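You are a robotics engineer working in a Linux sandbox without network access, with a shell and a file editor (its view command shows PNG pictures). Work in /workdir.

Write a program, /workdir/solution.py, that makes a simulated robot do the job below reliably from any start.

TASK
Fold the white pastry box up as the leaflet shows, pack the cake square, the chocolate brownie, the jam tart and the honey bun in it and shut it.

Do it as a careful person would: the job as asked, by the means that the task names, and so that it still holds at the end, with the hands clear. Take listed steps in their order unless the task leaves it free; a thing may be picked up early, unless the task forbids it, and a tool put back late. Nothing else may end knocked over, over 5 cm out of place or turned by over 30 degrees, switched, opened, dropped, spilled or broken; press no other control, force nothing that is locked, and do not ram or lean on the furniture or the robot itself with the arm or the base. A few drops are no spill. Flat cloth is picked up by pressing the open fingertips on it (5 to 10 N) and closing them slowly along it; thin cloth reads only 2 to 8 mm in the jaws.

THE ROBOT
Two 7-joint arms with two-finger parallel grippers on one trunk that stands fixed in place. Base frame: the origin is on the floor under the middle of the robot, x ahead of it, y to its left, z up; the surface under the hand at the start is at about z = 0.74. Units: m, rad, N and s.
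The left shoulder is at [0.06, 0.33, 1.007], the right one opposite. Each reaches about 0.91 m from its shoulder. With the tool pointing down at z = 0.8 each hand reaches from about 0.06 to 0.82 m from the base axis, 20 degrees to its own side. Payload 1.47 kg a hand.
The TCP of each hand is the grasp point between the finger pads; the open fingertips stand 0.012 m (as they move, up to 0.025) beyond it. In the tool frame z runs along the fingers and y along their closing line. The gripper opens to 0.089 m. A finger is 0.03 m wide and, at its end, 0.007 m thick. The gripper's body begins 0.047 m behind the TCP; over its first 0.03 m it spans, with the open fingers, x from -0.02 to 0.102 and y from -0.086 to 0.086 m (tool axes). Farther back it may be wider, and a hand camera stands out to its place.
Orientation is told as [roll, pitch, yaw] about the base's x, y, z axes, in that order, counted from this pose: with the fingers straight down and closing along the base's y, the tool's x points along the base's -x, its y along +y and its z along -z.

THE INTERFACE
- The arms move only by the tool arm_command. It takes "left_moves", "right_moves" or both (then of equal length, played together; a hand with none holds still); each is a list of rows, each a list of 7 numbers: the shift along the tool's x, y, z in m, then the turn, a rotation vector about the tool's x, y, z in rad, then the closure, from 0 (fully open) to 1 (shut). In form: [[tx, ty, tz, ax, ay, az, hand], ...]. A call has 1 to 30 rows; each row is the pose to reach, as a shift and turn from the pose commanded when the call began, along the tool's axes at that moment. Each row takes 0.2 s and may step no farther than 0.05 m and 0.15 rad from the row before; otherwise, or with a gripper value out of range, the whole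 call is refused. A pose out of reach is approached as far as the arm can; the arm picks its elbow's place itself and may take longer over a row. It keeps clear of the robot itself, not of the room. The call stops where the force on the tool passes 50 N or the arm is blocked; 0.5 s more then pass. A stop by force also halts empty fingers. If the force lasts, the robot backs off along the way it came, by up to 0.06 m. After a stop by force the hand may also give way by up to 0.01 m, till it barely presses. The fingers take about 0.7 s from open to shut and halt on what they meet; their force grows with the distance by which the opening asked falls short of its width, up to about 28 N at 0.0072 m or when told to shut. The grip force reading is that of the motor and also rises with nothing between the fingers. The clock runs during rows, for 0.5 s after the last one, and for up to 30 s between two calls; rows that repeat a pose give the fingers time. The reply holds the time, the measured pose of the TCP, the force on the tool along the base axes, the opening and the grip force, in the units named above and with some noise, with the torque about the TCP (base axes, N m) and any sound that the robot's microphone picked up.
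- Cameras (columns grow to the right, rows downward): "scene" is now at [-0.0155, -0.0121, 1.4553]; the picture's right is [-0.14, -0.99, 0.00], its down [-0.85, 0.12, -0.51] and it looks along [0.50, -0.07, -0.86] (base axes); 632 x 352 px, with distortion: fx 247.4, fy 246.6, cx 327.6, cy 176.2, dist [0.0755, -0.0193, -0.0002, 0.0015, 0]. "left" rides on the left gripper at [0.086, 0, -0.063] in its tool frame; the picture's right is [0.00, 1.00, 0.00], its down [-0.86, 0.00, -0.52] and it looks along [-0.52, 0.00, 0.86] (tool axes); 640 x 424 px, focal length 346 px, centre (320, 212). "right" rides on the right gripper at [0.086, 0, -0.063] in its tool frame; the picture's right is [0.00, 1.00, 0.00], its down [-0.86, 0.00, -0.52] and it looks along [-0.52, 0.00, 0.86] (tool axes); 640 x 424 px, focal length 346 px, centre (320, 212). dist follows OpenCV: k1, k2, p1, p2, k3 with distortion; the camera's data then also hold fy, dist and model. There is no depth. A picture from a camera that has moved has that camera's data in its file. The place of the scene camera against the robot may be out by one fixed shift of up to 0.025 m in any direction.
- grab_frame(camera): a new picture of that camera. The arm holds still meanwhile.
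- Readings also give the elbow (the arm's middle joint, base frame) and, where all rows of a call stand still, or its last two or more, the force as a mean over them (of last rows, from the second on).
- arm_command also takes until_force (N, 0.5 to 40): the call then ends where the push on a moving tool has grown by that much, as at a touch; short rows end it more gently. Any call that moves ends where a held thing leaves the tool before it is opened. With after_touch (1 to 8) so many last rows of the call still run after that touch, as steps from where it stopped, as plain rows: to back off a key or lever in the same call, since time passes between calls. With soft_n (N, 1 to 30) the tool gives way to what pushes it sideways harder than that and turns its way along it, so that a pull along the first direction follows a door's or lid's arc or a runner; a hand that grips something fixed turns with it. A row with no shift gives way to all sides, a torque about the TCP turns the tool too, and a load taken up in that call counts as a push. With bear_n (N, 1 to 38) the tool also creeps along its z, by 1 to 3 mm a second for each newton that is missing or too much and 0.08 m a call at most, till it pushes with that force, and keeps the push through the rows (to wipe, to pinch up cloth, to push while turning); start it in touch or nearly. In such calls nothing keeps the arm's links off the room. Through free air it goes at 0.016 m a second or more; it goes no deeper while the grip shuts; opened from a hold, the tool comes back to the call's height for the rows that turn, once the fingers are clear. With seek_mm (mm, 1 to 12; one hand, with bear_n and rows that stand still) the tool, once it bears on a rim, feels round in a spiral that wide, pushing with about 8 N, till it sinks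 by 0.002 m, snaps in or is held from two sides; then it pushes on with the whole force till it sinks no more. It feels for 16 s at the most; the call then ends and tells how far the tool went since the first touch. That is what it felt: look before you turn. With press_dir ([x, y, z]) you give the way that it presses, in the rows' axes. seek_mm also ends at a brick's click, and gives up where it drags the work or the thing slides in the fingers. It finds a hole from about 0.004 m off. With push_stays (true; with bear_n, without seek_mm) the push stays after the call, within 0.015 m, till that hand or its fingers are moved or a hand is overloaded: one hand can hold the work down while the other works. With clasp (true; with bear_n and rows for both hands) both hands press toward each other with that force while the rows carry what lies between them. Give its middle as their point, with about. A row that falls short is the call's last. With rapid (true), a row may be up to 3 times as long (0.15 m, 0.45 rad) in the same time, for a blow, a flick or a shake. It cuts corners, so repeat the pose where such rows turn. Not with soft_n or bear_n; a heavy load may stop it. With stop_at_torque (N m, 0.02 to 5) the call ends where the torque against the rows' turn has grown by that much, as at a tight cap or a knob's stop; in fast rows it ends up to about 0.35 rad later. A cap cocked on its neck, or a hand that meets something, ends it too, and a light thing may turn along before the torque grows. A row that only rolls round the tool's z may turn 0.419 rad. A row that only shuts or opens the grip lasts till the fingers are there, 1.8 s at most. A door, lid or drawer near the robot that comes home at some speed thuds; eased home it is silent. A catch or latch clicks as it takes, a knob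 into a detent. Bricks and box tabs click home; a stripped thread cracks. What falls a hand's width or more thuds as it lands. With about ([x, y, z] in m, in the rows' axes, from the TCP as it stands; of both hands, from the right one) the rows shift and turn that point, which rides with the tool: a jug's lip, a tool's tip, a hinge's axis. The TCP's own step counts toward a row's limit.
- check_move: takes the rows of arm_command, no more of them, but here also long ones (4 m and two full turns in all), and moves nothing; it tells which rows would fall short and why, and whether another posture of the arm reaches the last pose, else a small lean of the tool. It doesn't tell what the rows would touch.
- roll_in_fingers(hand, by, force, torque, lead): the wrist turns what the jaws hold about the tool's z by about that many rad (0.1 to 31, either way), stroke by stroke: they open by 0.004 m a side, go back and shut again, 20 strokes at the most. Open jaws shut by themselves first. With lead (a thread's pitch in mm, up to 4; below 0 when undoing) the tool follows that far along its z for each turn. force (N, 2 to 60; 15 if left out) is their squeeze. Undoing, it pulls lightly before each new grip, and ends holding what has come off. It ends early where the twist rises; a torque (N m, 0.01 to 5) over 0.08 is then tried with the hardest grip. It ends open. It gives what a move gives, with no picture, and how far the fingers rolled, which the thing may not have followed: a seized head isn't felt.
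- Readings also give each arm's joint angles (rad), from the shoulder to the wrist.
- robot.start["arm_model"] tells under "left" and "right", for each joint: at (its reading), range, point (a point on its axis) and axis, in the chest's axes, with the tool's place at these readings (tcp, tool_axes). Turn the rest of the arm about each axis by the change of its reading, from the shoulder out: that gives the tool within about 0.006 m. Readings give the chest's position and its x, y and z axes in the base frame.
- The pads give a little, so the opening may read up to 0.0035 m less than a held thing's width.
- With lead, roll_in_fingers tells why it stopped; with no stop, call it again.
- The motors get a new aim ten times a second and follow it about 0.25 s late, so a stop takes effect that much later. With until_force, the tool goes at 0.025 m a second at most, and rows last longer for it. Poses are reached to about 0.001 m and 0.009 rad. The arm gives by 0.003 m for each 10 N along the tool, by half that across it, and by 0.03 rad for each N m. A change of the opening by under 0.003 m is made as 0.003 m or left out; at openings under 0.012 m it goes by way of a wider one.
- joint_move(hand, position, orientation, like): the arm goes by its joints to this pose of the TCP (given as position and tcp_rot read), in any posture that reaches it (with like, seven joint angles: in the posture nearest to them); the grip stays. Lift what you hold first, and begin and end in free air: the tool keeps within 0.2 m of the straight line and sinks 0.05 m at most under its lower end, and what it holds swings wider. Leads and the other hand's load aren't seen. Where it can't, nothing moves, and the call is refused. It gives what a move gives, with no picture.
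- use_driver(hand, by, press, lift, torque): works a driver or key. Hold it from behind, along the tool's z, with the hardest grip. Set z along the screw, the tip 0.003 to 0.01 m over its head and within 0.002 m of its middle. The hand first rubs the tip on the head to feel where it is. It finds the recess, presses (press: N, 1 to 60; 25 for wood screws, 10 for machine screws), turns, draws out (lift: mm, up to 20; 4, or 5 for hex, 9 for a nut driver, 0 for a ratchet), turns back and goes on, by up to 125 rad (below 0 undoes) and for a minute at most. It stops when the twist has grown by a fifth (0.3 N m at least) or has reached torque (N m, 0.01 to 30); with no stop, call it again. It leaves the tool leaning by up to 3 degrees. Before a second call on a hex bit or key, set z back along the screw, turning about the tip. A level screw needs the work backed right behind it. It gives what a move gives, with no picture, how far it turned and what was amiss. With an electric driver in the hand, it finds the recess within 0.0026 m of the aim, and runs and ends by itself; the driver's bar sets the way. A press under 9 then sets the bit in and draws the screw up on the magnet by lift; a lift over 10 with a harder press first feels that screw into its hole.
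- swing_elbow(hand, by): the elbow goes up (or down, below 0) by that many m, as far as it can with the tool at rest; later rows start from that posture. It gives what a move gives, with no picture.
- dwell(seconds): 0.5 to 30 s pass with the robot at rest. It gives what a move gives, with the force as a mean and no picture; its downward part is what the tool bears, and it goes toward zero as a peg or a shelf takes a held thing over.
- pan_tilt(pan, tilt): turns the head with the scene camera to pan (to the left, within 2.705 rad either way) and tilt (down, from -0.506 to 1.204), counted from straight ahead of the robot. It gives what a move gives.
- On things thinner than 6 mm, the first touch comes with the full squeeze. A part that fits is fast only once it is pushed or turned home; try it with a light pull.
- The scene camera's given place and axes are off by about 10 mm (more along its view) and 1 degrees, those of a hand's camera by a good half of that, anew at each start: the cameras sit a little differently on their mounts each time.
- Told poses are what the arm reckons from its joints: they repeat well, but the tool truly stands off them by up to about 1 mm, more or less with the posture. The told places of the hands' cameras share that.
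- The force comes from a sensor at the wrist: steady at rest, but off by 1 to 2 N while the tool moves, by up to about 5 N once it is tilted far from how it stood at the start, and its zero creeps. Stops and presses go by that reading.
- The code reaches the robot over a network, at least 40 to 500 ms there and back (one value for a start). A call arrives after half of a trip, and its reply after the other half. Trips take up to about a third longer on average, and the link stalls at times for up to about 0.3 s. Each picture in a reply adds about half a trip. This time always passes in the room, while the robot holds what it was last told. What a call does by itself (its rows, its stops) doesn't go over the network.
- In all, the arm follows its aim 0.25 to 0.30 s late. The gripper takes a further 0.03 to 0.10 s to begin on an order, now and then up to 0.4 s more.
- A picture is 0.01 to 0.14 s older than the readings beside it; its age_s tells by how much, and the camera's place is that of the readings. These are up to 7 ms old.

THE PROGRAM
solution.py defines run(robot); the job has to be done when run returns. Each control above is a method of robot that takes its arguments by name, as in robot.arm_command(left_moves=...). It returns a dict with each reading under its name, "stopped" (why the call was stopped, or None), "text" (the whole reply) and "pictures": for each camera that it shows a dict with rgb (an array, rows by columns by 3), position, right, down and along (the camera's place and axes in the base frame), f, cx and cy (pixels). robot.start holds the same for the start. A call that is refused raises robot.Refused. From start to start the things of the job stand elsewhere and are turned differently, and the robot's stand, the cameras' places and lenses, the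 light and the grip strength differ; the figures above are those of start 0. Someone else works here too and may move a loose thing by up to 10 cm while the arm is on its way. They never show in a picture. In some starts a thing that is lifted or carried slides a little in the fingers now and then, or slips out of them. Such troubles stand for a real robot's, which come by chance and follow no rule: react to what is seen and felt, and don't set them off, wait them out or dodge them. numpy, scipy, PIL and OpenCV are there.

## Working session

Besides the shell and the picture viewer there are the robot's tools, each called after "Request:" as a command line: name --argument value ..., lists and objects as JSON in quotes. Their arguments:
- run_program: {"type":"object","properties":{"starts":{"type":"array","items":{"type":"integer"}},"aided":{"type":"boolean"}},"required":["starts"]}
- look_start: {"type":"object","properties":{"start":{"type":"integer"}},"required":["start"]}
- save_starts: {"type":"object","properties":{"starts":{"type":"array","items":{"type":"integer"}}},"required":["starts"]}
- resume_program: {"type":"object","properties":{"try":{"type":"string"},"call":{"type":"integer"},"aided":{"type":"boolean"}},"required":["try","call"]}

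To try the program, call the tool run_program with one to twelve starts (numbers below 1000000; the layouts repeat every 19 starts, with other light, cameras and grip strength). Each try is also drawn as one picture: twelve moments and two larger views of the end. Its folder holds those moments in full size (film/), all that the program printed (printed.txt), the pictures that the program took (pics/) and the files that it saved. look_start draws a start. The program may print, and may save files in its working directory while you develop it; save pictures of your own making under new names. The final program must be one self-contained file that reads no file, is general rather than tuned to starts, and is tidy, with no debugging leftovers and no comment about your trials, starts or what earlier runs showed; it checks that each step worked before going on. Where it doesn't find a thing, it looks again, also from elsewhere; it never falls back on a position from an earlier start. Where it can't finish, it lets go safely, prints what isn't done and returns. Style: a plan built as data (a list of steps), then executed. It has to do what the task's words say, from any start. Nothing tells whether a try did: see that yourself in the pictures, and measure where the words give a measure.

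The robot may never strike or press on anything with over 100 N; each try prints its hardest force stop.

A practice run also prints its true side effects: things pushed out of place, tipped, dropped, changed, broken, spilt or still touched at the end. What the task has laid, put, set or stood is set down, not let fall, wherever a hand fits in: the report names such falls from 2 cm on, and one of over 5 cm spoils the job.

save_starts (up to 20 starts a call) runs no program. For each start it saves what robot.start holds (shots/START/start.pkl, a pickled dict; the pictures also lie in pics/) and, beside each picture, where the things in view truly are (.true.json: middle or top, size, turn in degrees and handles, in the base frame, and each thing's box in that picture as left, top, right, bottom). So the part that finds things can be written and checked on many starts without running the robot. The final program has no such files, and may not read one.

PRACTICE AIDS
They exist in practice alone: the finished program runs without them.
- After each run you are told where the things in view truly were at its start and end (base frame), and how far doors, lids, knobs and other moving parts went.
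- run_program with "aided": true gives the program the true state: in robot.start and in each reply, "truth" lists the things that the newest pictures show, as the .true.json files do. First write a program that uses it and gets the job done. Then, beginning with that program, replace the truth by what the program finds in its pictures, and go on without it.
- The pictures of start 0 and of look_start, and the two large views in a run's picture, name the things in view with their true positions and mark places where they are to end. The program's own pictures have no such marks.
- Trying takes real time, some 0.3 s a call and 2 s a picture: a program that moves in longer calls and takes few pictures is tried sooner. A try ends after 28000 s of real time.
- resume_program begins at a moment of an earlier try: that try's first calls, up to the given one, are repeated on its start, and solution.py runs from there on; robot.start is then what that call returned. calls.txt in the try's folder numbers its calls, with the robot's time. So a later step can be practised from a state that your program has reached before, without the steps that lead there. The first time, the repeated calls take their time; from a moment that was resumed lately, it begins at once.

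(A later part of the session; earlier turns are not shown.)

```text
truly, at the start (base frame, m): white pastry box middle [0.396, -0.165, 0.741], turned -164.0 degrees; cake square middle [0.323, 0.124, 0.752], turned -53.0 degrees; white pastry box inside top [0.396, -0.166, 0.743], turned -164.0 degrees; chocolate brownie middle [0.42, 0.122, 0.751], turned 170.0 degrees; jam tart middle [0.402, 0.259, 0.75], turned 97.0 degrees; honey bun middle [0.523, 0.231, 0.752], turned -24.0 degrees; folded yellow t-shirt middle [0.41, 0.451, 0.77], turned -89.0 degrees; folded pink t-shirt middle [0.416, 0.456, 0.75], turned -91.0 degrees; t-shirt leaflet middle [0.739, 0.35, 0.873], turned -90.0 degrees; white pastry box front wall middle [0.365, -0.057, 0.741], turned to -0.0 degrees (shut 90.0, open 0.0); white pastry box wall top middle [0.358, -0.031, 0.741], turned to -0.0 degrees (shut 90.0, open 0.0); white pastry box inner wall middle [0.35, -0.004, 0.741], turned to 0.0 degrees (shut 90.0, open 0.0); white pastry box left front ear middle [0.467, -0.028, 0.741], turned to -0.0 degrees (shut 90.0, open 0.0); white pastry box right front ear middle [0.263, -0.085, 0.741], turned to -0.0 degrees (shut 90.0, open 0.0); white pastry box left side middle [0.498, -0.136, 0.741], turned to 0.0 degrees (shut 90.0, open 0.0); white pastry box right side middle [0.294, -0.193, 0.741], turned to 0.0 degrees (shut 90.0, open 0.0)
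truly, at the end (base frame, m): white pastry box inside top [0.422, 0.005, 0.743], turned -180.0 degrees; white pastry box wall top middle [0.421, 0.09, 0.791], turned to 89.2 degrees (shut 90.0, open 0.0); white pastry box lid middle [0.422, 0.0, 0.79], turned to 93.2 degrees (shut 90.0, open 0.0); white pastry box lid flap middle [0.421, 0.082, 0.769], turned to 86.5 degrees (shut 90.0, open 0.0); white pastry box inner wall middle [0.421, 0.087, 0.766], turned to 89.9 degrees (shut 90.0, open 0.0); white pastry box front wall middle [0.421, 0.094, 0.766], turned to 89.4 degrees (shut 90.0, open 0.0); white pastry box right lid wing middle [0.345, 0.003, 0.77], turned to 91.5 degrees (shut 90.0, open 0.0); white pastry box left lid wing middle [0.498, 0.003, 0.77], turned to 91.0 degrees (shut 90.0, open 0.0); white pastry box right side middle [0.341, 0.007, 0.766], turned to 91.3 degrees (shut 90.0, open 0.0); white pastry box left side middle [0.503, 0.007, 0.766], turned to 90.1 degrees (shut 90.0, open 0.0); white pastry box back wall middle [0.422, -0.081, 0.766], turned to 87.5 degrees (shut 90.0, open 0.0); box leaflet middle [0.691, -0.099, 0.873], turned -88.0 degrees
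truly, parts that move: white pastry box front wall turns from 90 (shut) to 0 (open) degrees: -0 at the start, -0 to 93.8 on the way, 89.4 at the end; white pastry box wall top turns from 90 (shut) to 0 (open) degrees: -0 at the start, -0 to 98.4 on the way, 89.2 at the end; white pastry box inner wall turns from 90 (shut) to 0 (open) degrees: 0 at the start, 0 to 110.5 on the way, 89.9 at the end; white pastry box left front ear turns from 90 (shut) to 0 (open) degrees: -0 at the start, -11.7 to 172 on the way, 89.6 at the end; white pastry box right front ear turns from 90 (shut) to 0 (open) degrees: -0 at the start, -4 to 172 on the way, 89.6 at the end; white pastry box left side turns from 90 (shut) to 0 (open) degrees: 0 at the start, 0 to 140.2 on the way, 90.1 at the end; white pastry box right side turns from 90 (shut) to 0 (open) degrees: 0 at the start, 0 to 137.6 on the way, 91.3 at the end; white pastry box right lid wing turns from 90 (shut) to 0 (open) degrees: 0 at the start, 0 to 172 on the way, 91.5 at the end

start 126: the program ran to its end; ended at 623 s after 284 calls; force stops 0; side effects: none; picture: runs/085_start126/film.png
truly, at the start (base frame, m): white pastry box middle [0.462, -0.034, 0.741], turned 163.0 degrees; cake square middle [0.329, 0.224, 0.752], turned -114.0 degrees; white pastry box inside top [0.462, -0.036, 0.743], turned 163.0 degrees; chocolate brownie middle [0.415, 0.213, 0.751], turned 86.0 degrees; jam tart middle [0.379, 0.335, 0.75], turned 45.0 degrees; honey bun middle [0.562, 0.239, 0.752], turned 19.0 degrees; folded yellow t-shirt middle [0.41, 0.501, 0.77], turned -89.0 degrees; folded pink t-shirt middle [0.416, 0.507, 0.75], turned -91.0 degrees; box leaflet middle [0.718, -0.089, 0.873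], turned -92.0 degrees; white pastry box left side middle [0.564, -0.066, 0.741], turned to 0.0 degrees (shut 90.0, open 0.0); t-shirt leaflet middle [0.739, 0.4, 0.873], turned -90.0 degrees; white pastry box left back ear middle [0.53, -0.172, 0.741], turned to 0.0 degrees (shut 90.0, open 0.0); white pastry box back wall middle [0.429, -0.14, 0.741], turned to -0.0 degrees (shut 90.0, open 0.0); white pastry box left front ear middle [0.597, 0.041, 0.741], turned to -0.0 degrees (shut 90.0, open 0.0); white pastry box front wall middle [0.495, 0.072, 0.741], turned to -0.0 degrees (shut 90.0, open 0.0); white pastry box right side middle [0.361, -0.003, 0.741], turned to 0.0 degrees (shut 90.0, open 0.0)
truly, at the end (base frame, m): white pastry box inside top [0.419, 0.002, 0.743], turned 179.0 degrees; white pastry box wall top middle [0.42, 0.087, 0.791], turned to 89.4 degrees (shut 90.0, open 0.0); white pastry box lid middle [0.419, -0.003, 0.789], turned to 93.3 degrees (shut 90.0, open 0.0); white pastry box lid flap middle [0.42, 0.079, 0.768], turned to 86.4 degrees (shut 90.0, open 0.0); white pastry box inner wall middle [0.42, 0.083, 0.766], turned to 89.8 degrees (shut 90.0, open 0.0); white pastry box front wall middle [0.42, 0.091, 0.766], turned to 89.4 degrees (shut 90.0, open 0.0); white pastry box left lid wing middle [0.496, -0.001, 0.77], turned to 91.7 degrees (shut 90.0, open 0.0); white pastry box right lid wing middle [0.343, 0.0, 0.77], turned to 91.5 degrees (shut 90.0, open 0.0); white pastry box left side middle [0.501, 0.003, 0.766], turned to 89.8 degrees (shut 90.0, open 0.0); white pastry box right side middle [0.338, 0.005, 0.766], turned to 91.0 degrees (shut 90.0, open 0.0); white pastry box back wall middle [0.419, -0.084,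 0.766], turned to 87.5 degrees (shut 90.0, open 0.0); box leaflet middle [0.718, -0.089, 0.873], turned -92.0 degrees
truly, parts that move: white pastry box left side turns from 90 (shut) to 0 (open) degrees: 0 at the start, 0 to 140.4 on the way, 89.8 at the end; white pastry box left back ear turns from 90 (shut) to 0 (open) degrees: 0 at the start, -12.1 to 172 on the way, 89.4 at the end; white pastry box back wall turns from 90 (shut) to 0 (open) degrees: -0 at the start, -0.9 to 91.4 on the way, 87.5 at the end; white pastry box left front ear turns from 90 (shut) to 0 (open) degrees: -0 at the start, -12.1 to 172 on the way, 89.6 at the end; white pastry box front wall turns from 90 (shut) to 0 (open) degrees: -0 at the start, -0 to 92.7 on the way, 89.4 at the end; white pastry box right side turns from 90 (shut) to 0 (open) degrees: 0 at the start, 0 to 137.5 on the way, 91 at the end; white pastry box right front ear turns from 90 (shut) to 0 (open) degrees: -0 at the start, -3.9 to 172 on the way, 89.6 at the end; white pastry box left lid wing turns from 90 (shut) to 0 (open) degrees: 0 at the start, 0 to 172 on the way, 91.7 at the end

start 127: the program ran to its end; ended at 671 s after 282 calls; force stops 0; side effects: none; picture: runs/085_start127/film.png
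truly, at the start (base frame, m): white pastry box middle [0.417, -0.251, 0.741], turned -178.0 degrees; cake square middle [0.499, 0.161, 0.752], turned -12.0 degrees; white pastry box inside top [0.417, -0.253, 0.743], turned -178.0 degrees; chocolate brownie middle [0.464, 0.018, 0.751], turned -94.0 degrees; jam tart middle [0.304, 0.17, 0.75], turned -27.0 degrees; honey bun middle [0.336, 0.024, 0.752], turned -60.0 degrees; white pastry box right side middle [0.31, -0.255, 0.741], turned to 0.0 degrees (shut 90.0, open 0.0); white pastry box back wall middle [0.42, -0.363, 0.741], turned to -0.0 degrees (shut 90.0, open 0.0); white pastry box front wall middle [0.413, -0.14, 0.741], turned to -0.0 degrees (shut 90.0, open 0.0); white pastry box right back ear middle [0.315, -0.366, 0.741], turned to 0.0 degrees (shut 90.0, open 0.0); white pastry box left side middle [0.523, -0.248, 0.741], turned to 0.0 degrees (shut 90.0, open 0.0); white pastry box right front ear middle [0.307, -0.143, 0.741], turned to -0.0 degrees (shut 90.0, open 0.0); t-shirt leaflet middle [0.689, 0.25, 0.873], turned -90.0 degrees; white pastry box wall top middle [0.412, -0.112, 0.741], turned to -0.0 degrees (shut 90.0, open 0.0); white pastry box inner wall middle [0.411, -0.085, 0.741], turned to 0.0 degrees (shut 90.0, open 0.0); white pastry box left back ear middle [0.526, -0.358, 0.741], turned to 0.0 degrees (shut 90.0, open 0.0)
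truly, at the end (base frame, m): white pastry box inside top [0.419, 0.003, 0.743], turned 179.0 degrees; white pastry box wall top middle [0.42, 0.088, 0.79], turned to 91.1 degrees (shut 90.0, open 0.0); white pastry box lid middle [0.419, -0.002, 0.789], turned to 93.2 degrees (shut 90.0, open 0.0); white pastry box lid flap middle [0.42, 0.08, 0.768], turned to 86.5 degrees (shut 90.0, open 0.0); white pastry box inner wall middle [0.42, 0.084, 0.766], turned to 88.0 degrees (shut 90.0, open 0.0); white pastry box front wall middle [0.42, 0.092, 0.766], turned to 89.4 degrees (shut 90.0, open 0.0); white pastry box right lid wing middle [0.343, 0.001, 0.77], turned to 92.4 degrees (shut 90.0, open 0.0); white pastry box left lid wing middle [0.496, 0.0, 0.77], turned to 92.4 degrees (shut 90.0, open 0.0); white pastry box right side middle [0.339, 0.005, 0.766], turned to 91.3 degrees (shut 90.0, open 0.0); white pastry box left side middle [0.501, 0.004, 0.766], turned to 89.8 degrees (shut 90.0, open 0.0); white pastry box back wall middle [0.419, -0.083, 0.766], turned to 87.5 degrees (shut 90.0, open 0.0); box leaflet middle [0.669, -0.305, 0.873], turned -92.0 degrees; t-shirt leaflet middle [0.689, 0.25, 0.873], turned -90.0 degrees; folded yellow t-shirt middle [0.36, 0.351, 0.77], turned -89.0 degrees; folded pink t-shirt middle [0.366, 0.357, 0.75], turned -91.0 degrees
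truly, parts that move: white pastry box right side turns from 90 (shut) to 0 (open) degrees: 0 at the start, 0 to 136.7 on the way, 91.3 at the end; white pastry box back wall turns from 90 (shut) to 0 (open) degrees: -0 at the start, -1.2 to 90.9 on the way, 87.5 at the end; white pastry box front wall turns from 90 (shut) to 0 (open) degrees: -0 at the start, -0 to 94 on the way, 89.4 at the end; white pastry box right back ear turns from 90 (shut) to 0 (open) degrees: 0 at the start, -4.9 to 172 on the way, 89.5 at the end; white pastry box left side turns from 90 (shut) to 0 (open) degrees: 0 at the start, 0 to 140 on the way, 89.8 at the end; white pastry box right front ear turns from 90 (shut) to 0 (open) degrees: -0 at the start, -2.9 to 172 on the way, 89.6 at the end; white pastry box wall top turns from 90 (shut) to 0 (open) degrees: -0 at the start, -0 to 98.3 on the way, 91.1 at the end; white pastry box inner wall turns from 90 (shut) to 0 (open) degrees: 0 at the start, 0 to 110.4 on the way, 88 at the end

start 128: the program ran to its end; ended at 549 s after 276 calls; force stops 0; side effects: none; picture: runs/085_start128/film.png
truly, at the start (base frame, m): white pastry box middle [0.403, -0.146, 0.741], turned 165.0 degrees; cake square middle [0.357, 0.108, 0.752], turned 103.0 degrees; white pastry box inside top [0.402, -0.148, 0.743], turned 165.0 degrees; chocolate brownie middle [0.491, 0.095, 0.751], turned 15.0 degrees; jam tart middle [0.515, 0.294, 0.75], turned 136.0 degrees; honey bun middle [0.312, 0.217, 0.752], turned -139.0 degrees; white pastry box front wall middle [0.431, -0.039, 0.741], turned to -0.0 degrees (shut 90.0, open 0.0); white pastry box wall top middle [0.438, -0.012, 0.741], turned to -0.0 degrees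 (shut 90.0, open 0.0); white pastry box left front ear middle [0.534, -0.064, 0.741], turned to -0.0 degrees (shut 90.0, open 0.0); white pastry box inner wall middle [0.445, 0.015, 0.741], turned to 0.0 degrees (shut 90.0, open 0.0); white pastry box left side middle [0.505, -0.173, 0.741], turned to 0.0 degrees (shut 90.0, open 0.0); folded yellow t-shirt middle [0.41, 0.451, 0.77], turned -89.0 degrees; white pastry box right front ear middle [0.328, -0.011, 0.741], turned to -0.0 degrees (shut 90.0, open 0.0); box leaflet middle [0.697, -0.157, 0.873], turned -86.0 degrees; white pastry box right side middle [0.3, -0.12, 0.741], turned to 0.0 degrees (shut 90.0, open 0.0); folded pink t-shirt middle [0.416, 0.457, 0.75], turned -91.0 degrees
truly, at the end (base frame, m): white pastry box inside top [0.419, 0.003, 0.743], turned 179.0 degrees; white pastry box wall top middle [0.42, 0.088, 0.791], turned to 88.3 degrees (shut 90.0, open 0.0); white pastry box lid middle [0.419, -0.002, 0.79], turned to 93.2 degrees (shut 90.0, open 0.0); white pastry box lid flap middle [0.42, 0.08, 0.769], turned to 86.5 degrees (shut 90.0, open 0.0); white pastry box inner wall middle [0.42, 0.084, 0.767], turned to 90.9 degrees (shut 90.0, open 0.0); white pastry box front wall middle [0.42, 0.092, 0.766], turned to 89.4 degrees (shut 90.0, open 0.0); white pastry box right lid wing middle [0.342, 0.001, 0.77], turned to 90.9 degrees (shut 90.0, open 0.0); white pastry box left lid wing middle [0.496, 0.0, 0.77], turned to 90.5 degrees (shut 90.0, open 0.0); white pastry box right side middle [0.338, 0.006, 0.766], turned to 91.0 degrees (shut 90.0, open 0.0); white pastry box left side middle [0.5, 0.004, 0.766], turned to 90.0 degrees (shut 90.0, open 0.0); white pastry box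 back wall middle [0.418, -0.083, 0.766], turned to 87.5 degrees (shut 90.0, open 0.0); box leaflet middle [0.697, -0.157, 0.873], turned -86.0 degrees
truly, parts that move: white pastry box front wall turns from 90 (shut) to 0 (open) degrees: -0 at the start, -0 to 93.6 on the way, 89.4 at the end; white pastry box wall top turns from 90 (shut) to 0 (open) degrees: -0 at the start, -0 to 98.1 on the way, 88.3 at the end; white pastry box left front ear turns from 90 (shut) to 0 (open) degrees: -0 at the start, -10.4 to 172 on the way, 89.6 at the end; white pastry box inner wall turns from 90 (shut) to 0 (open) degrees: 0 at the start, 0 to 110.4 on the way, 90.9 at the end; white pastry box left side turns from 90 (shut) to 0 (open) degrees: 0 at the start, 0 to 139.6 on the way, 90 at the end; white pastry box right front ear turns from 90 (shut) to 0 (open) degrees: -0 at the start, -3.2 to 172 on the way, 89.6 at the end; white pastry box right side turns from 90 (shut) to 0 (open) degrees: 0 at the start, 0 to 137 on the way, 91 at the end; white pastry box lid turns from 90 (shut) to 0 (open) degrees: 0 at the start, -2.5 to 93.2 on the way, 93.2 at the end

start 129: the program ran to its end; ended at 590 s after 269 calls; force stops 0; side effects: none; picture: runs/085_start129/film.png
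truly, at the start (base frame, m): white pastry box middle [0.503, -0.2, 0.741], turned 171.0 degrees; cake square middle [0.406, 0.163, 0.752], turned -89.0 degrees; white pastry box inside top [0.502, -0.202, 0.743], turned 171.0 degrees; chocolate brownie middle [0.362, 0.029, 0.751], turned -60.0 degrees; jam tart middle [0.579, 0.178, 0.75], turned -169.0 degrees; honey bun middle [0.487, 0.113, 0.752], turned 32.0 degrees; white pastry box right side middle [0.398, -0.183, 0.741], turned to 0.0 degrees (shut 90.0, open 0.0); white pastry box right front ear middle [0.416, -0.072, 0.741], turned to -0.0 degrees (shut 90.0, open 0.0); white pastry box front wall middle [0.521, -0.09, 0.741], turned to -0.0 degrees (shut 90.0, open 0.0); white pastry box right back ear middle [0.38, -0.292, 0.741], turned to 0.0 degrees (shut 90.0, open 0.0); white pastry box wall top middle [0.525, -0.063, 0.741], turned to -0.0 degrees (shut 90.0, open 0.0); white pastry box back wall middle [0.484, -0.31, 0.741], turned to -0.0 degrees (shut 90.0, open 0.0); folded yellow t-shirt middle [0.46, 0.351, 0.77], turned -89.0 degrees; white pastry box inner wall middle [0.53, -0.036, 0.741], turned to 0.0 degrees (shut 90.0, open 0.0); white pastry box left side middle [0.607, -0.217, 0.741], turned to 0.0 degrees (shut 90.0, open 0.0); folded pink t-shirt middle [0.466, 0.357, 0.75], turned -91.0 degrees
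truly, at the end (base frame, m): white pastry box inside top [0.421, 0.002, 0.743], turned 180.0 degrees; white pastry box lid middle [0.421, -0.004, 0.791], turned to 92.3 degrees (shut 90.0, open 0.0); white pastry box wall top middle [0.421, 0.087, 0.79], turned to 91.0 degrees (shut 90.0, open 0.0); white pastry box lid flap middle [0.421, 0.079, 0.771], turned to 87.3 degrees (shut 90.0, open 0.0); white pastry box inner wall middle [0.421, 0.083, 0.766], turned to 88.2 degrees (shut 90.0, open 0.0); white pastry box front wall middle [0.421, 0.09, 0.766], turned to 89.4 degrees (shut 90.0, open 0.0); white pastry box left lid wing middle [0.498, -0.001, 0.772], turned to 90.8 degrees (shut 90.0, open 0.0); white pastry box right lid wing middle [0.344, 0.0, 0.772], turned to 91.3 degrees (shut 90.0, open 0.0); white pastry box right side middle [0.34, 0.004, 0.766], turned to 91.2 degrees (shut 90.0, open 0.0); white pastry box left side middle [0.502, 0.003, 0.766], turned to 90.2 degrees (shut 90.0, open 0.0); white pastry box back wall middle [0.421, -0.084, 0.766], turned to 87.4 degrees (shut 90.0, open 0.0); folded yellow t-shirt middle [0.46, 0.351, 0.77], turned -89.0 degrees; folded pink t-shirt middle [0.466, 0.357, 0.75], turned -91.0 degrees; box leaflet middle [0.762, -0.315, 0.873], turned -90.0 degrees; t-shirt leaflet middle [0.789, 0.25, 0.873], turned -90.0 degrees
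truly, parts that move: white pastry box right side turns from 90 (shut) to 0 (open) degrees: 0 at the start, 0 to 136.9 on the way, 91.2 at the end; white pastry box right front ear turns from 90 (shut) to 0 (open) degrees: -0 at the start, -3.2 to 172 on the way, 89.6 at the end; white pastry box front wall turns from 90 (shut) to 0 (open) degrees: -0 at the start, -0 to 92.1 on the way, 89.4 at the end; white pastry box right back ear turns from 90 (shut) to 0 (open) degrees: 0 at the start, -4.9 to 172 on the way, 89.5 at the end; white pastry box wall top turns from 90 (shut) to 0 (open) degrees: -0 at the start, -0 to 98.5 on the way, 91 at the end; white pastry box back wall turns from 90 (shut) to 0 (open) degrees: -0 at the start, -0 to 91.1 on the way, 87.4 at the end; white pastry box inner wall turns from 90 (shut) to 0 (open) degrees: 0 at the start, 0 to 110.1 on the way, 88.2 at the end; white pastry box left side turns from 90 (shut) to 0 (open) degrees: 0 at the start, 0 to 141.6 on the way, 90.2 at the end

start 130: the program ran to its end; ended at 602 s after 290 calls; force stops 1, the hardest at 50 N; side effects: none; picture: runs/085_start130/film.png
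truly, at the start (base frame, m): white pastry box middle [0.382, -0.308, 0.741], turned -179.0 degrees; cake square middle [0.516, -0.019, 0.752], turned -152.0 degrees; white pastry box inside top [0.382, -0.309, 0.743], turned -179.0 degrees; chocolate brownie middle [0.312, 0.067, 0.751], turned 11.0 degrees; jam tart middle [0.401, -0.049, 0.75], turned 17.0 degrees; honey bun middle [0.344, 0.178, 0.752], turned 13.0 degrees; box leaflet middle [0.636, -0.354, 0.873], turned -87.0 degrees; white pastry box left side middle [0.488, -0.305, 0.741], turned to 0.0 degrees (shut 90.0, open 0.0); white pastry box left back ear middle [0.49, -0.416, 0.741], turned to 0.0 degrees (shut 90.0, open 0.0); white pastry box left front ear middle [0.485, -0.193, 0.741], turned to -0.0 degrees (shut 90.0, open 0.0); white pastry box back wall middle [0.384, -0.419, 0.741], turned to -0.0 degrees (shut 90.0, open 0.0); white pastry box left lid wing middle [0.483, -0.526, 0.741], turned to 0.0 degrees (shut 90.0, open 0.0); t-shirt leaflet middle [0.689, 0.25, 0.873], turned -90.0 degrees; white pastry box front wall middle [0.379, -0.196, 0.741], turned to -0.0 degrees (shut 90.0, open 0.0); folded yellow t-shirt middle [0.36, 0.351, 0.77], turned -89.0 degrees; white pastry box lid middle [0.387, -0.525, 0.741], turned to 0.0 degrees (shut 90.0, open 0.0)
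truly, at the end (base frame, m): white pastry box inside top [0.382, 0.002, 0.743], turned 180.0 degrees; white pastry box wall top middle [0.382, 0.088, 0.791], turned to 90.2 degrees (shut 90.0, open 0.0); white pastry box lid middle [0.382, -0.003, 0.79], turned to 92.9 degrees (shut 90.0, open 0.0); white pastry box lid flap middle [0.382, 0.079, 0.769], turned to 86.7 degrees (shut 90.0, open 0.0); white pastry box inner wall middle [0.382, 0.084, 0.766], turned to 89.0 degrees (shut 90.0, open 0.0); white pastry box front wall middle [0.382, 0.091, 0.766], turned to 89.4 degrees (shut 90.0, open 0.0); white pastry box right lid wing middle [0.305, 0.0, 0.771], turned to 91.1 degrees (shut 90.0, open 0.0); white pastry box left lid wing middle [0.459, 0.0, 0.771], turned to 90.9 degrees (shut 90.0, open 0.0); white pastry box right side middle [0.301, 0.004, 0.766], turned to 91.2 degrees (shut 90.0, open 0.0); white pastry box left side middle [0.463, 0.004, 0.766], turned to 90.3 degrees (shut 90.0, open 0.0); white pastry box back wall middle [0.382, -0.084, 0.766], turned to 87.4 degrees (shut 90.0, open 0.0); folded yellow t-shirt middle [0.36, 0.351, 0.77], turned -89.0 degrees; folded pink t-shirt middle [0.366, 0.356, 0.75], turned -91.0 degrees; box leaflet middle [0.636, -0.354, 0.873], turned -87.0 degrees; t-shirt leaflet middle [0.689, 0.25, 0.873], turned -90.0 degrees
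truly, parts that move: white pastry box left side turns from 90 (shut) to 0 (open) degrees: 0 at the start, 0 to 142 on the way, 90.3 at the end; white pastry box left back ear turns from 90 (shut) to 0 (open) degrees: 0 at the start, -15.9 to 172 on the way, 89.4 at the end; white pastry box left front ear turns from 90 (shut) to 0 (open) degrees: -0 at the start, -15.9 to 172 on the way, 89.6 at the end; white pastry box back wall turns from 90 (shut) to 0 (open) degrees: -0 at the start, -0 to 90.6 on the way, 87.4 at the end; white pastry box left lid wing turns from 90 (shut) to 0 (open) degrees: 0 at the start, 0 to 172 on the way, 90.9 at the end; white pastry box front wall turns from 90 (shut) to 0 (open) degrees: -0 at the start, -0 to 93.1 on the way, 89.4 at the end; white pastry box lid turns from 90 (shut) to 0 (open) degrees: 0 at the start, -3.4 to 92.9 on the way, 92.9 at the end; white pastry box inner wall turns from 90 (shut) to 0 (open) degrees: 0 at the start, 0 to 109.1 on the way, 89 at the end

start 131: the program ran to its end; ended at 653 s after 296 calls; force stops 0; side effects: none; picture: runs/085_start131/film.png
truly, at the start (base frame, m): white pastry box middle [0.383, -0.165, 0.741], turned -176.0 degrees; cake square middle [0.535, 0.1, 0.752], turned 143.0 degrees; white pastry box inside top [0.383, -0.167, 0.743], turned -176.0 degrees; chocolate brownie middle [0.423, 0.258, 0.751], turned 101.0 degrees; jam tart middle [0.279, 0.058, 0.75], turned 169.0 degrees; honey bun middle [0.369, 0.143, 0.752], turned 29.0 degrees; white pastry box left side middle [0.489, -0.158, 0.741], turned to 0.0 degrees (shut 90.0, open 0.0); box leaflet middle [0.647, -0.187, 0.873], turned -85.0 degrees; white pastry box front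 wall middle [0.376, -0.054, 0.741], turned to -0.0 degrees (shut 90.0, open 0.0); white pastry box back wall middle [0.39, -0.276, 0.741], turned to -0.0 degrees (shut 90.0, open 0.0); white pastry box left front ear middle [0.482, -0.046, 0.741], turned to -0.0 degrees (shut 90.0, open 0.0); white pastry box left back ear middle [0.496, -0.269, 0.741], turned to 0.0 degrees (shut 90.0, open 0.0); white pastry box wall top middle [0.374, -0.026, 0.741], turned to -0.0 degrees (shut 90.0, open 0.0); white pastry box right side middle [0.277, -0.172, 0.741], turned to 0.0 degrees (shut 90.0, open 0.0); white pastry box inner wall middle [0.372, 0.001, 0.741], turned to 0.0 degrees (shut 90.0, open 0.0); white pastry box right front ear middle [0.27, -0.06, 0.741], turned to -0.0 degrees (shut 90.0, open 0.0)
truly, at the end (base frame, m): white pastry box middle [0.412, -0.162, 0.741], turned 180.0 degrees; cake square middle [0.535, 0.1, 0.752], turned 143.0 degrees; white pastry box inside top [0.412, -0.163, 0.743], turned 180.0 degrees; chocolate brownie middle [0.367, -0.184, 0.754], turned -1.0 degrees; jam tart middle [0.279, 0.058, 0.75], turned 169.0 degrees; honey bun middle [0.388, -0.076, 0.804], turned 42.0 degrees; white pastry box lid flap middle [0.41, -0.443, 0.846], turned to 64.5 degrees (shut 90.0, open 0.0); white pastry box right lid wing middle [0.334, -0.363, 0.813], turned to 92.7 degrees (shut 90.0, open 0.0); white pastry box lid middle [0.411, -0.368, 0.794], turned to -0.4 degrees (shut 90.0, open 0.0); white pastry box left lid wing middle [0.487, -0.364, 0.813], turned to 92.6 degrees (shut 90.0, open 0.0); white pastry box wall top middle [0.413, -0.078, 0.791], turned to 90.5 degrees (shut 90.0, open 0.0); folded yellow t-shirt middle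 [0.36, 0.451, 0.77], turned -89.0 degrees; white pastry box back wall middle [0.411, -0.271, 0.752], turned to 24.0 degrees (shut 90.0, open 0.0); white pastry box front wall middle [0.413, -0.075, 0.766], turned to 89.4 degrees (shut 90.0, open 0.0); white pastry box right back ear middle [0.358, -0.244, 0.766], turned to 90.7 degrees (shut 90.0, open 0.0); white pastry box left back ear middle [0.465, -0.245, 0.766], turned to 90.3 degrees (shut 90.0, open 0.0)
truly, parts that move: white pastry box left side turns from 90 (shut) to 0 (open) degrees: 0 at the start, 0 to 141.7 on the way, 90.3 at the end; white pastry box front wall turns from 90 (shut) to 0 (open) degrees: -0 at the start, -0 to 94 on the way, 89.4 at the end; white pastry box back wall turns from 90 (shut) to 0 (open) degrees: -0 at the start, -0.7 to 91.1 on the way, 24 at the end; white pastry box left front ear turns from 90 (shut) to 0 (open) degrees: -0 at the start, -14.9 to 172 on the way, 89.6 at the end; white pastry box left back ear turns from 90 (shut) to 0 (open) degrees: 0 at the start, -14.9 to 172 on the way, 90.3 at the end; white pastry box wall top turns from 90 (shut) to 0 (open) degrees: -0 at the start, -0 to 98.2 on the way, 90.5 at the end; white pastry box right side turns from 90 (shut) to 0 (open) degrees: 0 at the start, 0 to 137.4 on the way, 90.8 at the end; white pastry box inner wall turns from 90 (shut) to 0 (open) degrees: 0 at the start, 0 to 110.3 on the way, 88.7 at the end
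Could not pack the honey bun: not in sight: honey bun. Not done: pack the honey bun; pack the jam tart; pack the cake square; slide the box to the middle; shut the lid

start 132: the program ran to its end; ended at 629 s after 275 calls; force stops 0; side effects: none; picture: runs/085_start132/film.png
truly, at the start (base frame, m): white pastry box middle [0.48, -0.14, 0.741], turned 177.0 degrees; cake square middle [0.537, 0.125, 0.752], turned 17.0 degrees; white pastry box inside top [0.48, -0.142, 0.743], turned 177.0 degrees; chocolate brownie middle [0.423, 0.221, 0.751], turned -24.0 degrees; jam tart middle [0.594, 0.251, 0.75], turned 78.0 degrees; honey bun middle [0.501, 0.304, 0.752], turned -173.0 degrees; folded yellow t-shirt middle [0.46, 0.451, 0.77], turned -89.0 degrees; t-shirt leaflet middle [0.789, 0.35, 0.873], turned -90.0 degrees; folded pink t-shirt middle [0.466, 0.457, 0.75], turned -91.0 degrees; white pastry box right side middle [0.374, -0.134, 0.741], turned to 0.0 degrees (shut 90.0, open 0.0); white pastry box back wall middle [0.474, -0.251, 0.741], turned to -0.0 degrees (shut 90.0, open 0.0); white pastry box right back ear middle [0.368, -0.244, 0.741], turned to 0.0 degrees (shut 90.0, open 0.0); white pastry box front wall middle [0.487, -0.029, 0.741], turned to -0.0 degrees (shut 90.0, open 0.0); white pastry box right front ear middle [0.381, -0.022, 0.741], turned to -0.0 degrees (shut 90.0, open 0.0); white pastry box left side middle [0.586, -0.146, 0.741], turned to 0.0 degrees (shut 90.0, open 0.0); white pastry box wall top middle [0.488, -0.001, 0.741], turned to -0.0 degrees (shut 90.0, open 0.0)
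truly, at the end (base frame, m): white pastry box inside top [0.421, 0.003, 0.743], turned 180.0 degrees; white pastry box lid middle [0.421, -0.002, 0.79], turned to 92.9 degrees (shut 90.0, open 0.0); white pastry box wall top middle [0.421, 0.089, 0.791], turned to 89.1 degrees (shut 90.0, open 0.0); white pastry box lid flap middle [0.421, 0.08, 0.769], turned to 86.7 degrees (shut 90.0, open 0.0); white pastry box inner wall middle [0.421, 0.085, 0.766], turned to 90.1 degrees (shut 90.0, open 0.0); white pastry box front wall middle [0.421, 0.092, 0.766], turned to 89.4 degrees (shut 90.0, open 0.0); white pastry box left lid wing middle [0.497, 0.001, 0.771], turned to 91.7 degrees (shut 90.0, open 0.0); white pastry box right lid wing middle [0.344, 0.001, 0.771], turned to 91.8 degrees (shut 90.0, open 0.0); white pastry box left side middle [0.502, 0.005, 0.766], turned to 89.9 degrees (shut 90.0, open 0.0); white pastry box right side middle [0.339, 0.005, 0.766], turned to 90.5 degrees (shut 90.0, open 0.0); white pastry box back wall middle [0.42, -0.083, 0.766], turned to 87.4 degrees (shut 90.0, open 0.0); box leaflet middle [0.741, -0.19, 0.873], turned -95.0 degrees
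truly, parts that move: white pastry box right side turns from 90 (shut) to 0 (open) degrees: 0 at the start, 0 to 137.1 on the way, 90.5 at the end; white pastry box back wall turns from 90 (shut) to 0 (open) degrees: -0 at the start, -0 to 91.1 on the way, 87.4 at the end; white pastry box right back ear turns from 90 (shut) to 0 (open) degrees: 0 at the start, -5 to 172 on the way, 89.5 at the end; white pastry box front wall turns from 90 (shut) to 0 (open) degrees: -0 at the start, -0 to 93.7 on the way, 89.4 at the end; white pastry box right front ear turns from 90 (shut) to 0 (open) degrees: -0 at the start, -3.4 to 172 on the way, 89.6 at the end; white pastry box left side turns from 90 (shut) to 0 (open) degrees: 0 at the start, 0 to 140 on the way, 89.9 at the end; white pastry box wall top turns from 90 (shut) to 0 (open) degrees: -0 at the start, -0 to 98.4 on the way, 89.1 at the end; white pastry box inner wall turns from 90 (shut) to 0 (open) degrees: 0 at the start, 0 to 110.5 on the way, 90.1 at the end

start 133: the program ran to its end; ended at 631 s after 275 calls; force stops 1, the hardest at 50 N; side effects: none; picture: runs/085_start133/film.png
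truly, at the start (base frame, m): white pastry box middle [0.388, -0.248, 0.741], turned 172.0 degrees; cake square middle [0.487, -0.026, 0.752], turned -127.0 degrees; white pastry box inside top [0.388, -0.25, 0.743], turned 172.0 degrees; chocolate brownie middle [0.445, 0.156, 0.751], turned -36.0 degrees; jam tart middle [0.338, 0.175, 0.75], turned 152.0 degrees; honey bun middle [0.318, 0.013, 0.752], turned -119.0 degrees; white pastry box inner wall middle [0.411, -0.083, 0.741], turned to 0.0 degrees (shut 90.0, open 0.0); white pastry box wall top middle [0.407, -0.11, 0.741], turned to -0.0 degrees (shut 90.0, open 0.0); white pastry box back wall middle [0.373, -0.358, 0.741], turned to -0.0 degrees (shut 90.0, open 0.0); white pastry box right side middle [0.283, -0.234, 0.741], turned to -0.0 degrees (shut 90.0, open 0.0); white pastry box left side middle [0.493, -0.263, 0.741], turned to 0.0 degrees (shut 90.0, open 0.0); white pastry box front wall middle [0.404, -0.138, 0.741], turned to -0.0 degrees (shut 90.0, open 0.0); white pastry box right back ear middle [0.268, -0.343, 0.741], turned to 0.0 degrees (shut 90.0, open 0.0); white pastry box left front ear middle [0.509, -0.151, 0.741], turned to -0.0 degrees (shut 90.0, open 0.0); white pastry box left back ear middle [0.478, -0.372, 0.741], turned to 0.0 degrees (shut 90.0, open 0.0); white pastry box right front ear middle [0.299, -0.122, 0.741], turned to -0.0 degrees (shut 90.0, open 0.0)
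truly, at the end (base frame, m): white pastry box inside top [0.421, 0.004, 0.743], turned 179.0 degrees; white pastry box wall top middle [0.421, 0.089, 0.79], turned to 90.6 degrees (shut 90.0, open 0.0); white pastry box lid middle [0.42, -0.002, 0.789], turned to 93.4 degrees (shut 90.0, open 0.0); white pastry box lid flap middle [0.421, 0.08, 0.768], turned to 86.3 degrees (shut 90.0, open 0.0); white pastry box inner wall middle [0.421, 0.085, 0.766], turned to 88.6 degrees (shut 90.0, open 0.0); white pastry box front wall middle [0.421, 0.092, 0.766], turned to 89.4 degrees (shut 90.0, open 0.0); white pastry box right lid wing middle [0.344, 0.002, 0.77], turned to 92.4 degrees (shut 90.0, open 0.0); white pastry box left lid wing middle [0.497, 0.0, 0.77], turned to 92.1 degrees (shut 90.0, open 0.0); white pastry box right side middle [0.34, 0.006, 0.766], turned to 91.1 degrees (shut 90.0, open 0.0); white pastry box left side middle [0.502, 0.004, 0.766], turned to 90.5 degrees (shut 90.0, open 0.0); white pastry box back wall middle [0.42, -0.082, 0.766], turned to 87.5 degrees (shut 90.0, open 0.0); box leaflet middle [0.687, -0.252, 0.873], turned -87.0 degrees; folded yellow t-shirt middle [0.41, 0.351, 0.77], turned -89.0 degrees; folded pink t-shirt middle [0.416, 0.357, 0.75], turned -91.0 degrees; t-shirt leaflet middle [0.739, 0.25, 0.873], turned -90.0 degrees
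truly, parts that move: white pastry box inner wall turns from 90 (shut) to 0 (open) degrees: 0 at the start, 0 to 110.1 on the way, 88.6 at the end; white pastry box wall top turns from 90 (shut) to 0 (open) degrees: -0 at the start, -0.1 to 98.2 on the way, 90.6 at the end; white pastry box back wall turns from 90 (shut) to 0 (open) degrees: -0 at the start, -0.1 to 91.3 on the way, 87.5 at the end; white pastry box right side turns from 90 (shut) to 0 (open) degrees: -0 at the start, -0 to 137.4 on the way, 91.1 at the end; white pastry box left side turns from 90 (shut) to 0 (open) degrees: 0 at the start, 0 to 141.8 on the way, 90.5 at the end; white pastry box front wall turns from 90 (shut) to 0 (open) degrees: -0 at the start, -0 to 92.8 on the way, 89.4 at the end; white pastry box right back ear turns from 90 (shut) to 0 (open) degrees: 0 at the start, -5.3 to 172 on the way, 89.5 at the end; white pastry box left front ear turns from 90 (shut) to 0 (open) degrees: -0 at the start, -15 to 172 on the way, 89.6 at the end
```

View /workdir/runs/085_start131/film.png

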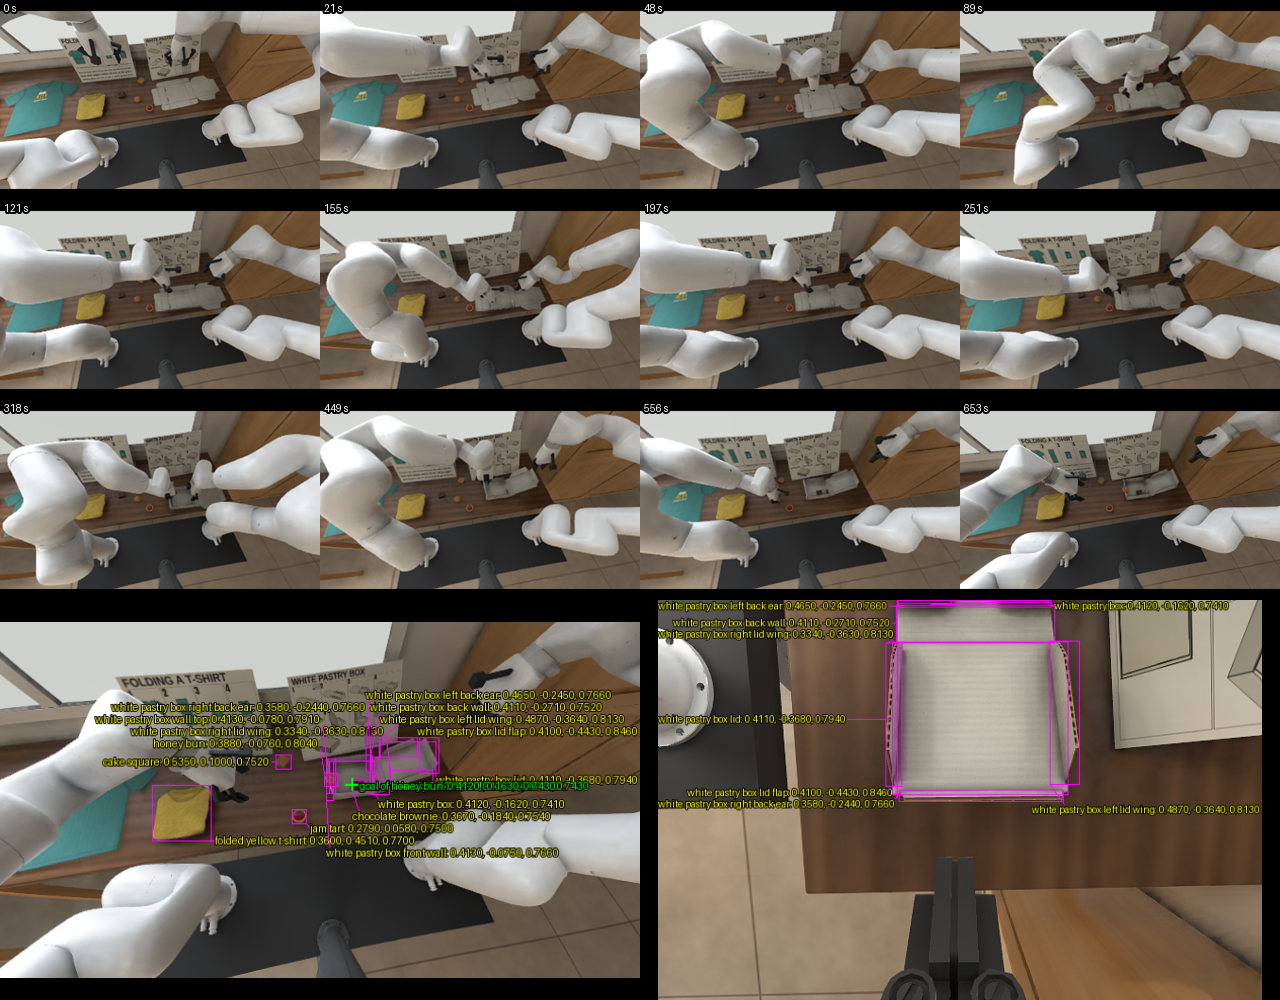

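```bash
cd /workdir && tail -n 70 runs/085_start131/calls.txt | cut -c1-220; ls runs/085_start131/pics | tail -40; cat runs/085_start131/printed.txt
```

```text
227 546.4 s arm_command
228 546.8 s grab_frame
229 549.9 s arm_command
230 550.2 s grab_frame
231 552.1 s arm_command
232 552.4 s grab_frame
233 554.5 s arm_command
234 556.2 s arm_command
235 557.3 s arm_command
236 557.6 s grab_frame
237 560.4 s arm_command
238 560.7 s grab_frame
239 564.2 s arm_command
240 567.2 s arm_command
241 567.5 s grab_frame
242 569.6 s arm_command
243 571.5 s arm_command
244 571.8 s grab_frame
245 573.5 s arm_command
246 573.9 s grab_frame
247 576.8 s arm_command
248 577.1 s grab_frame
249 580.0 s arm_command
250 580.4 s grab_frame
251 582.6 s arm_command
252 583.0 s grab_frame
253 585.5 s arm_command
254 585.8 s grab_frame
255 589.4 s arm_command
256 589.8 s grab_frame
257 592.5 s arm_command
258 592.9 s grab_frame
259 595.0 s arm_command
260 595.3 s grab_frame
261 597.5 s arm_command
262 600.1 s arm_command
263 600.5 s grab_frame
264 603.0 s arm_command
265 603.3 s grab_frame
266 606.3 s arm_command
267 606.6 s grab_frame
268 609.6 s arm_command
269 609.9 s grab_frame
270 613.1 s arm_command
271 613.4 s grab_frame
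272 616.7 s arm_command
273 617.0 s grab_frame
274 620.8 s arm_command
275 621.1 s grab_frame
276 624.0 s arm_command
277 624.3 s grab_frame
278 627.1 s arm_command
279 627.4 s grab_frame
280 628.8 s arm_command
281 630.6 s arm_command
282 631.0 s grab_frame
283 633.5 s arm_command
284 633.9 s grab_frame
285 636.9 s arm_command
286 637.2 s grab_frame
287 639.5 s arm_command
288 639.8 s grab_frame
289 642.4 s arm_command
290 642.7 s grab_frame
291 645.5 s arm_command
292 645.8 s grab_frame
293 649.7 s arm_command
294 650.1 s grab_frame
295 652.2 s arm_command
296 652.5 s grab_frame
300_left.json
300_left.png
302_left.json
302_left.png
304_left.json
304_left.png
307_left.json
307_left.png
309_left.json
309_left.png
311_left.json
311_left.png
313_left.json
313_left.png
315_left.json
315_left.png
318_left.json
318_left.png
320_left.json
320_left.png
322_left.json
322_left.png
324_left.json
324_left.png
327_left.json
327_left.png
329_left.json
329_left.png
331_left.json
331_left.png
333_left.json
333_left.png
335_left.json
335_left.png
337_left.json
337_left.png
340_left.json
340_left.png
342_left.json
342_left.png
Could not pack the honey bun: not in sight: honey bun. Not done: pack the honey bun; pack the jam tart; pack the cake square; slide the box to the middle; shut the lid
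```

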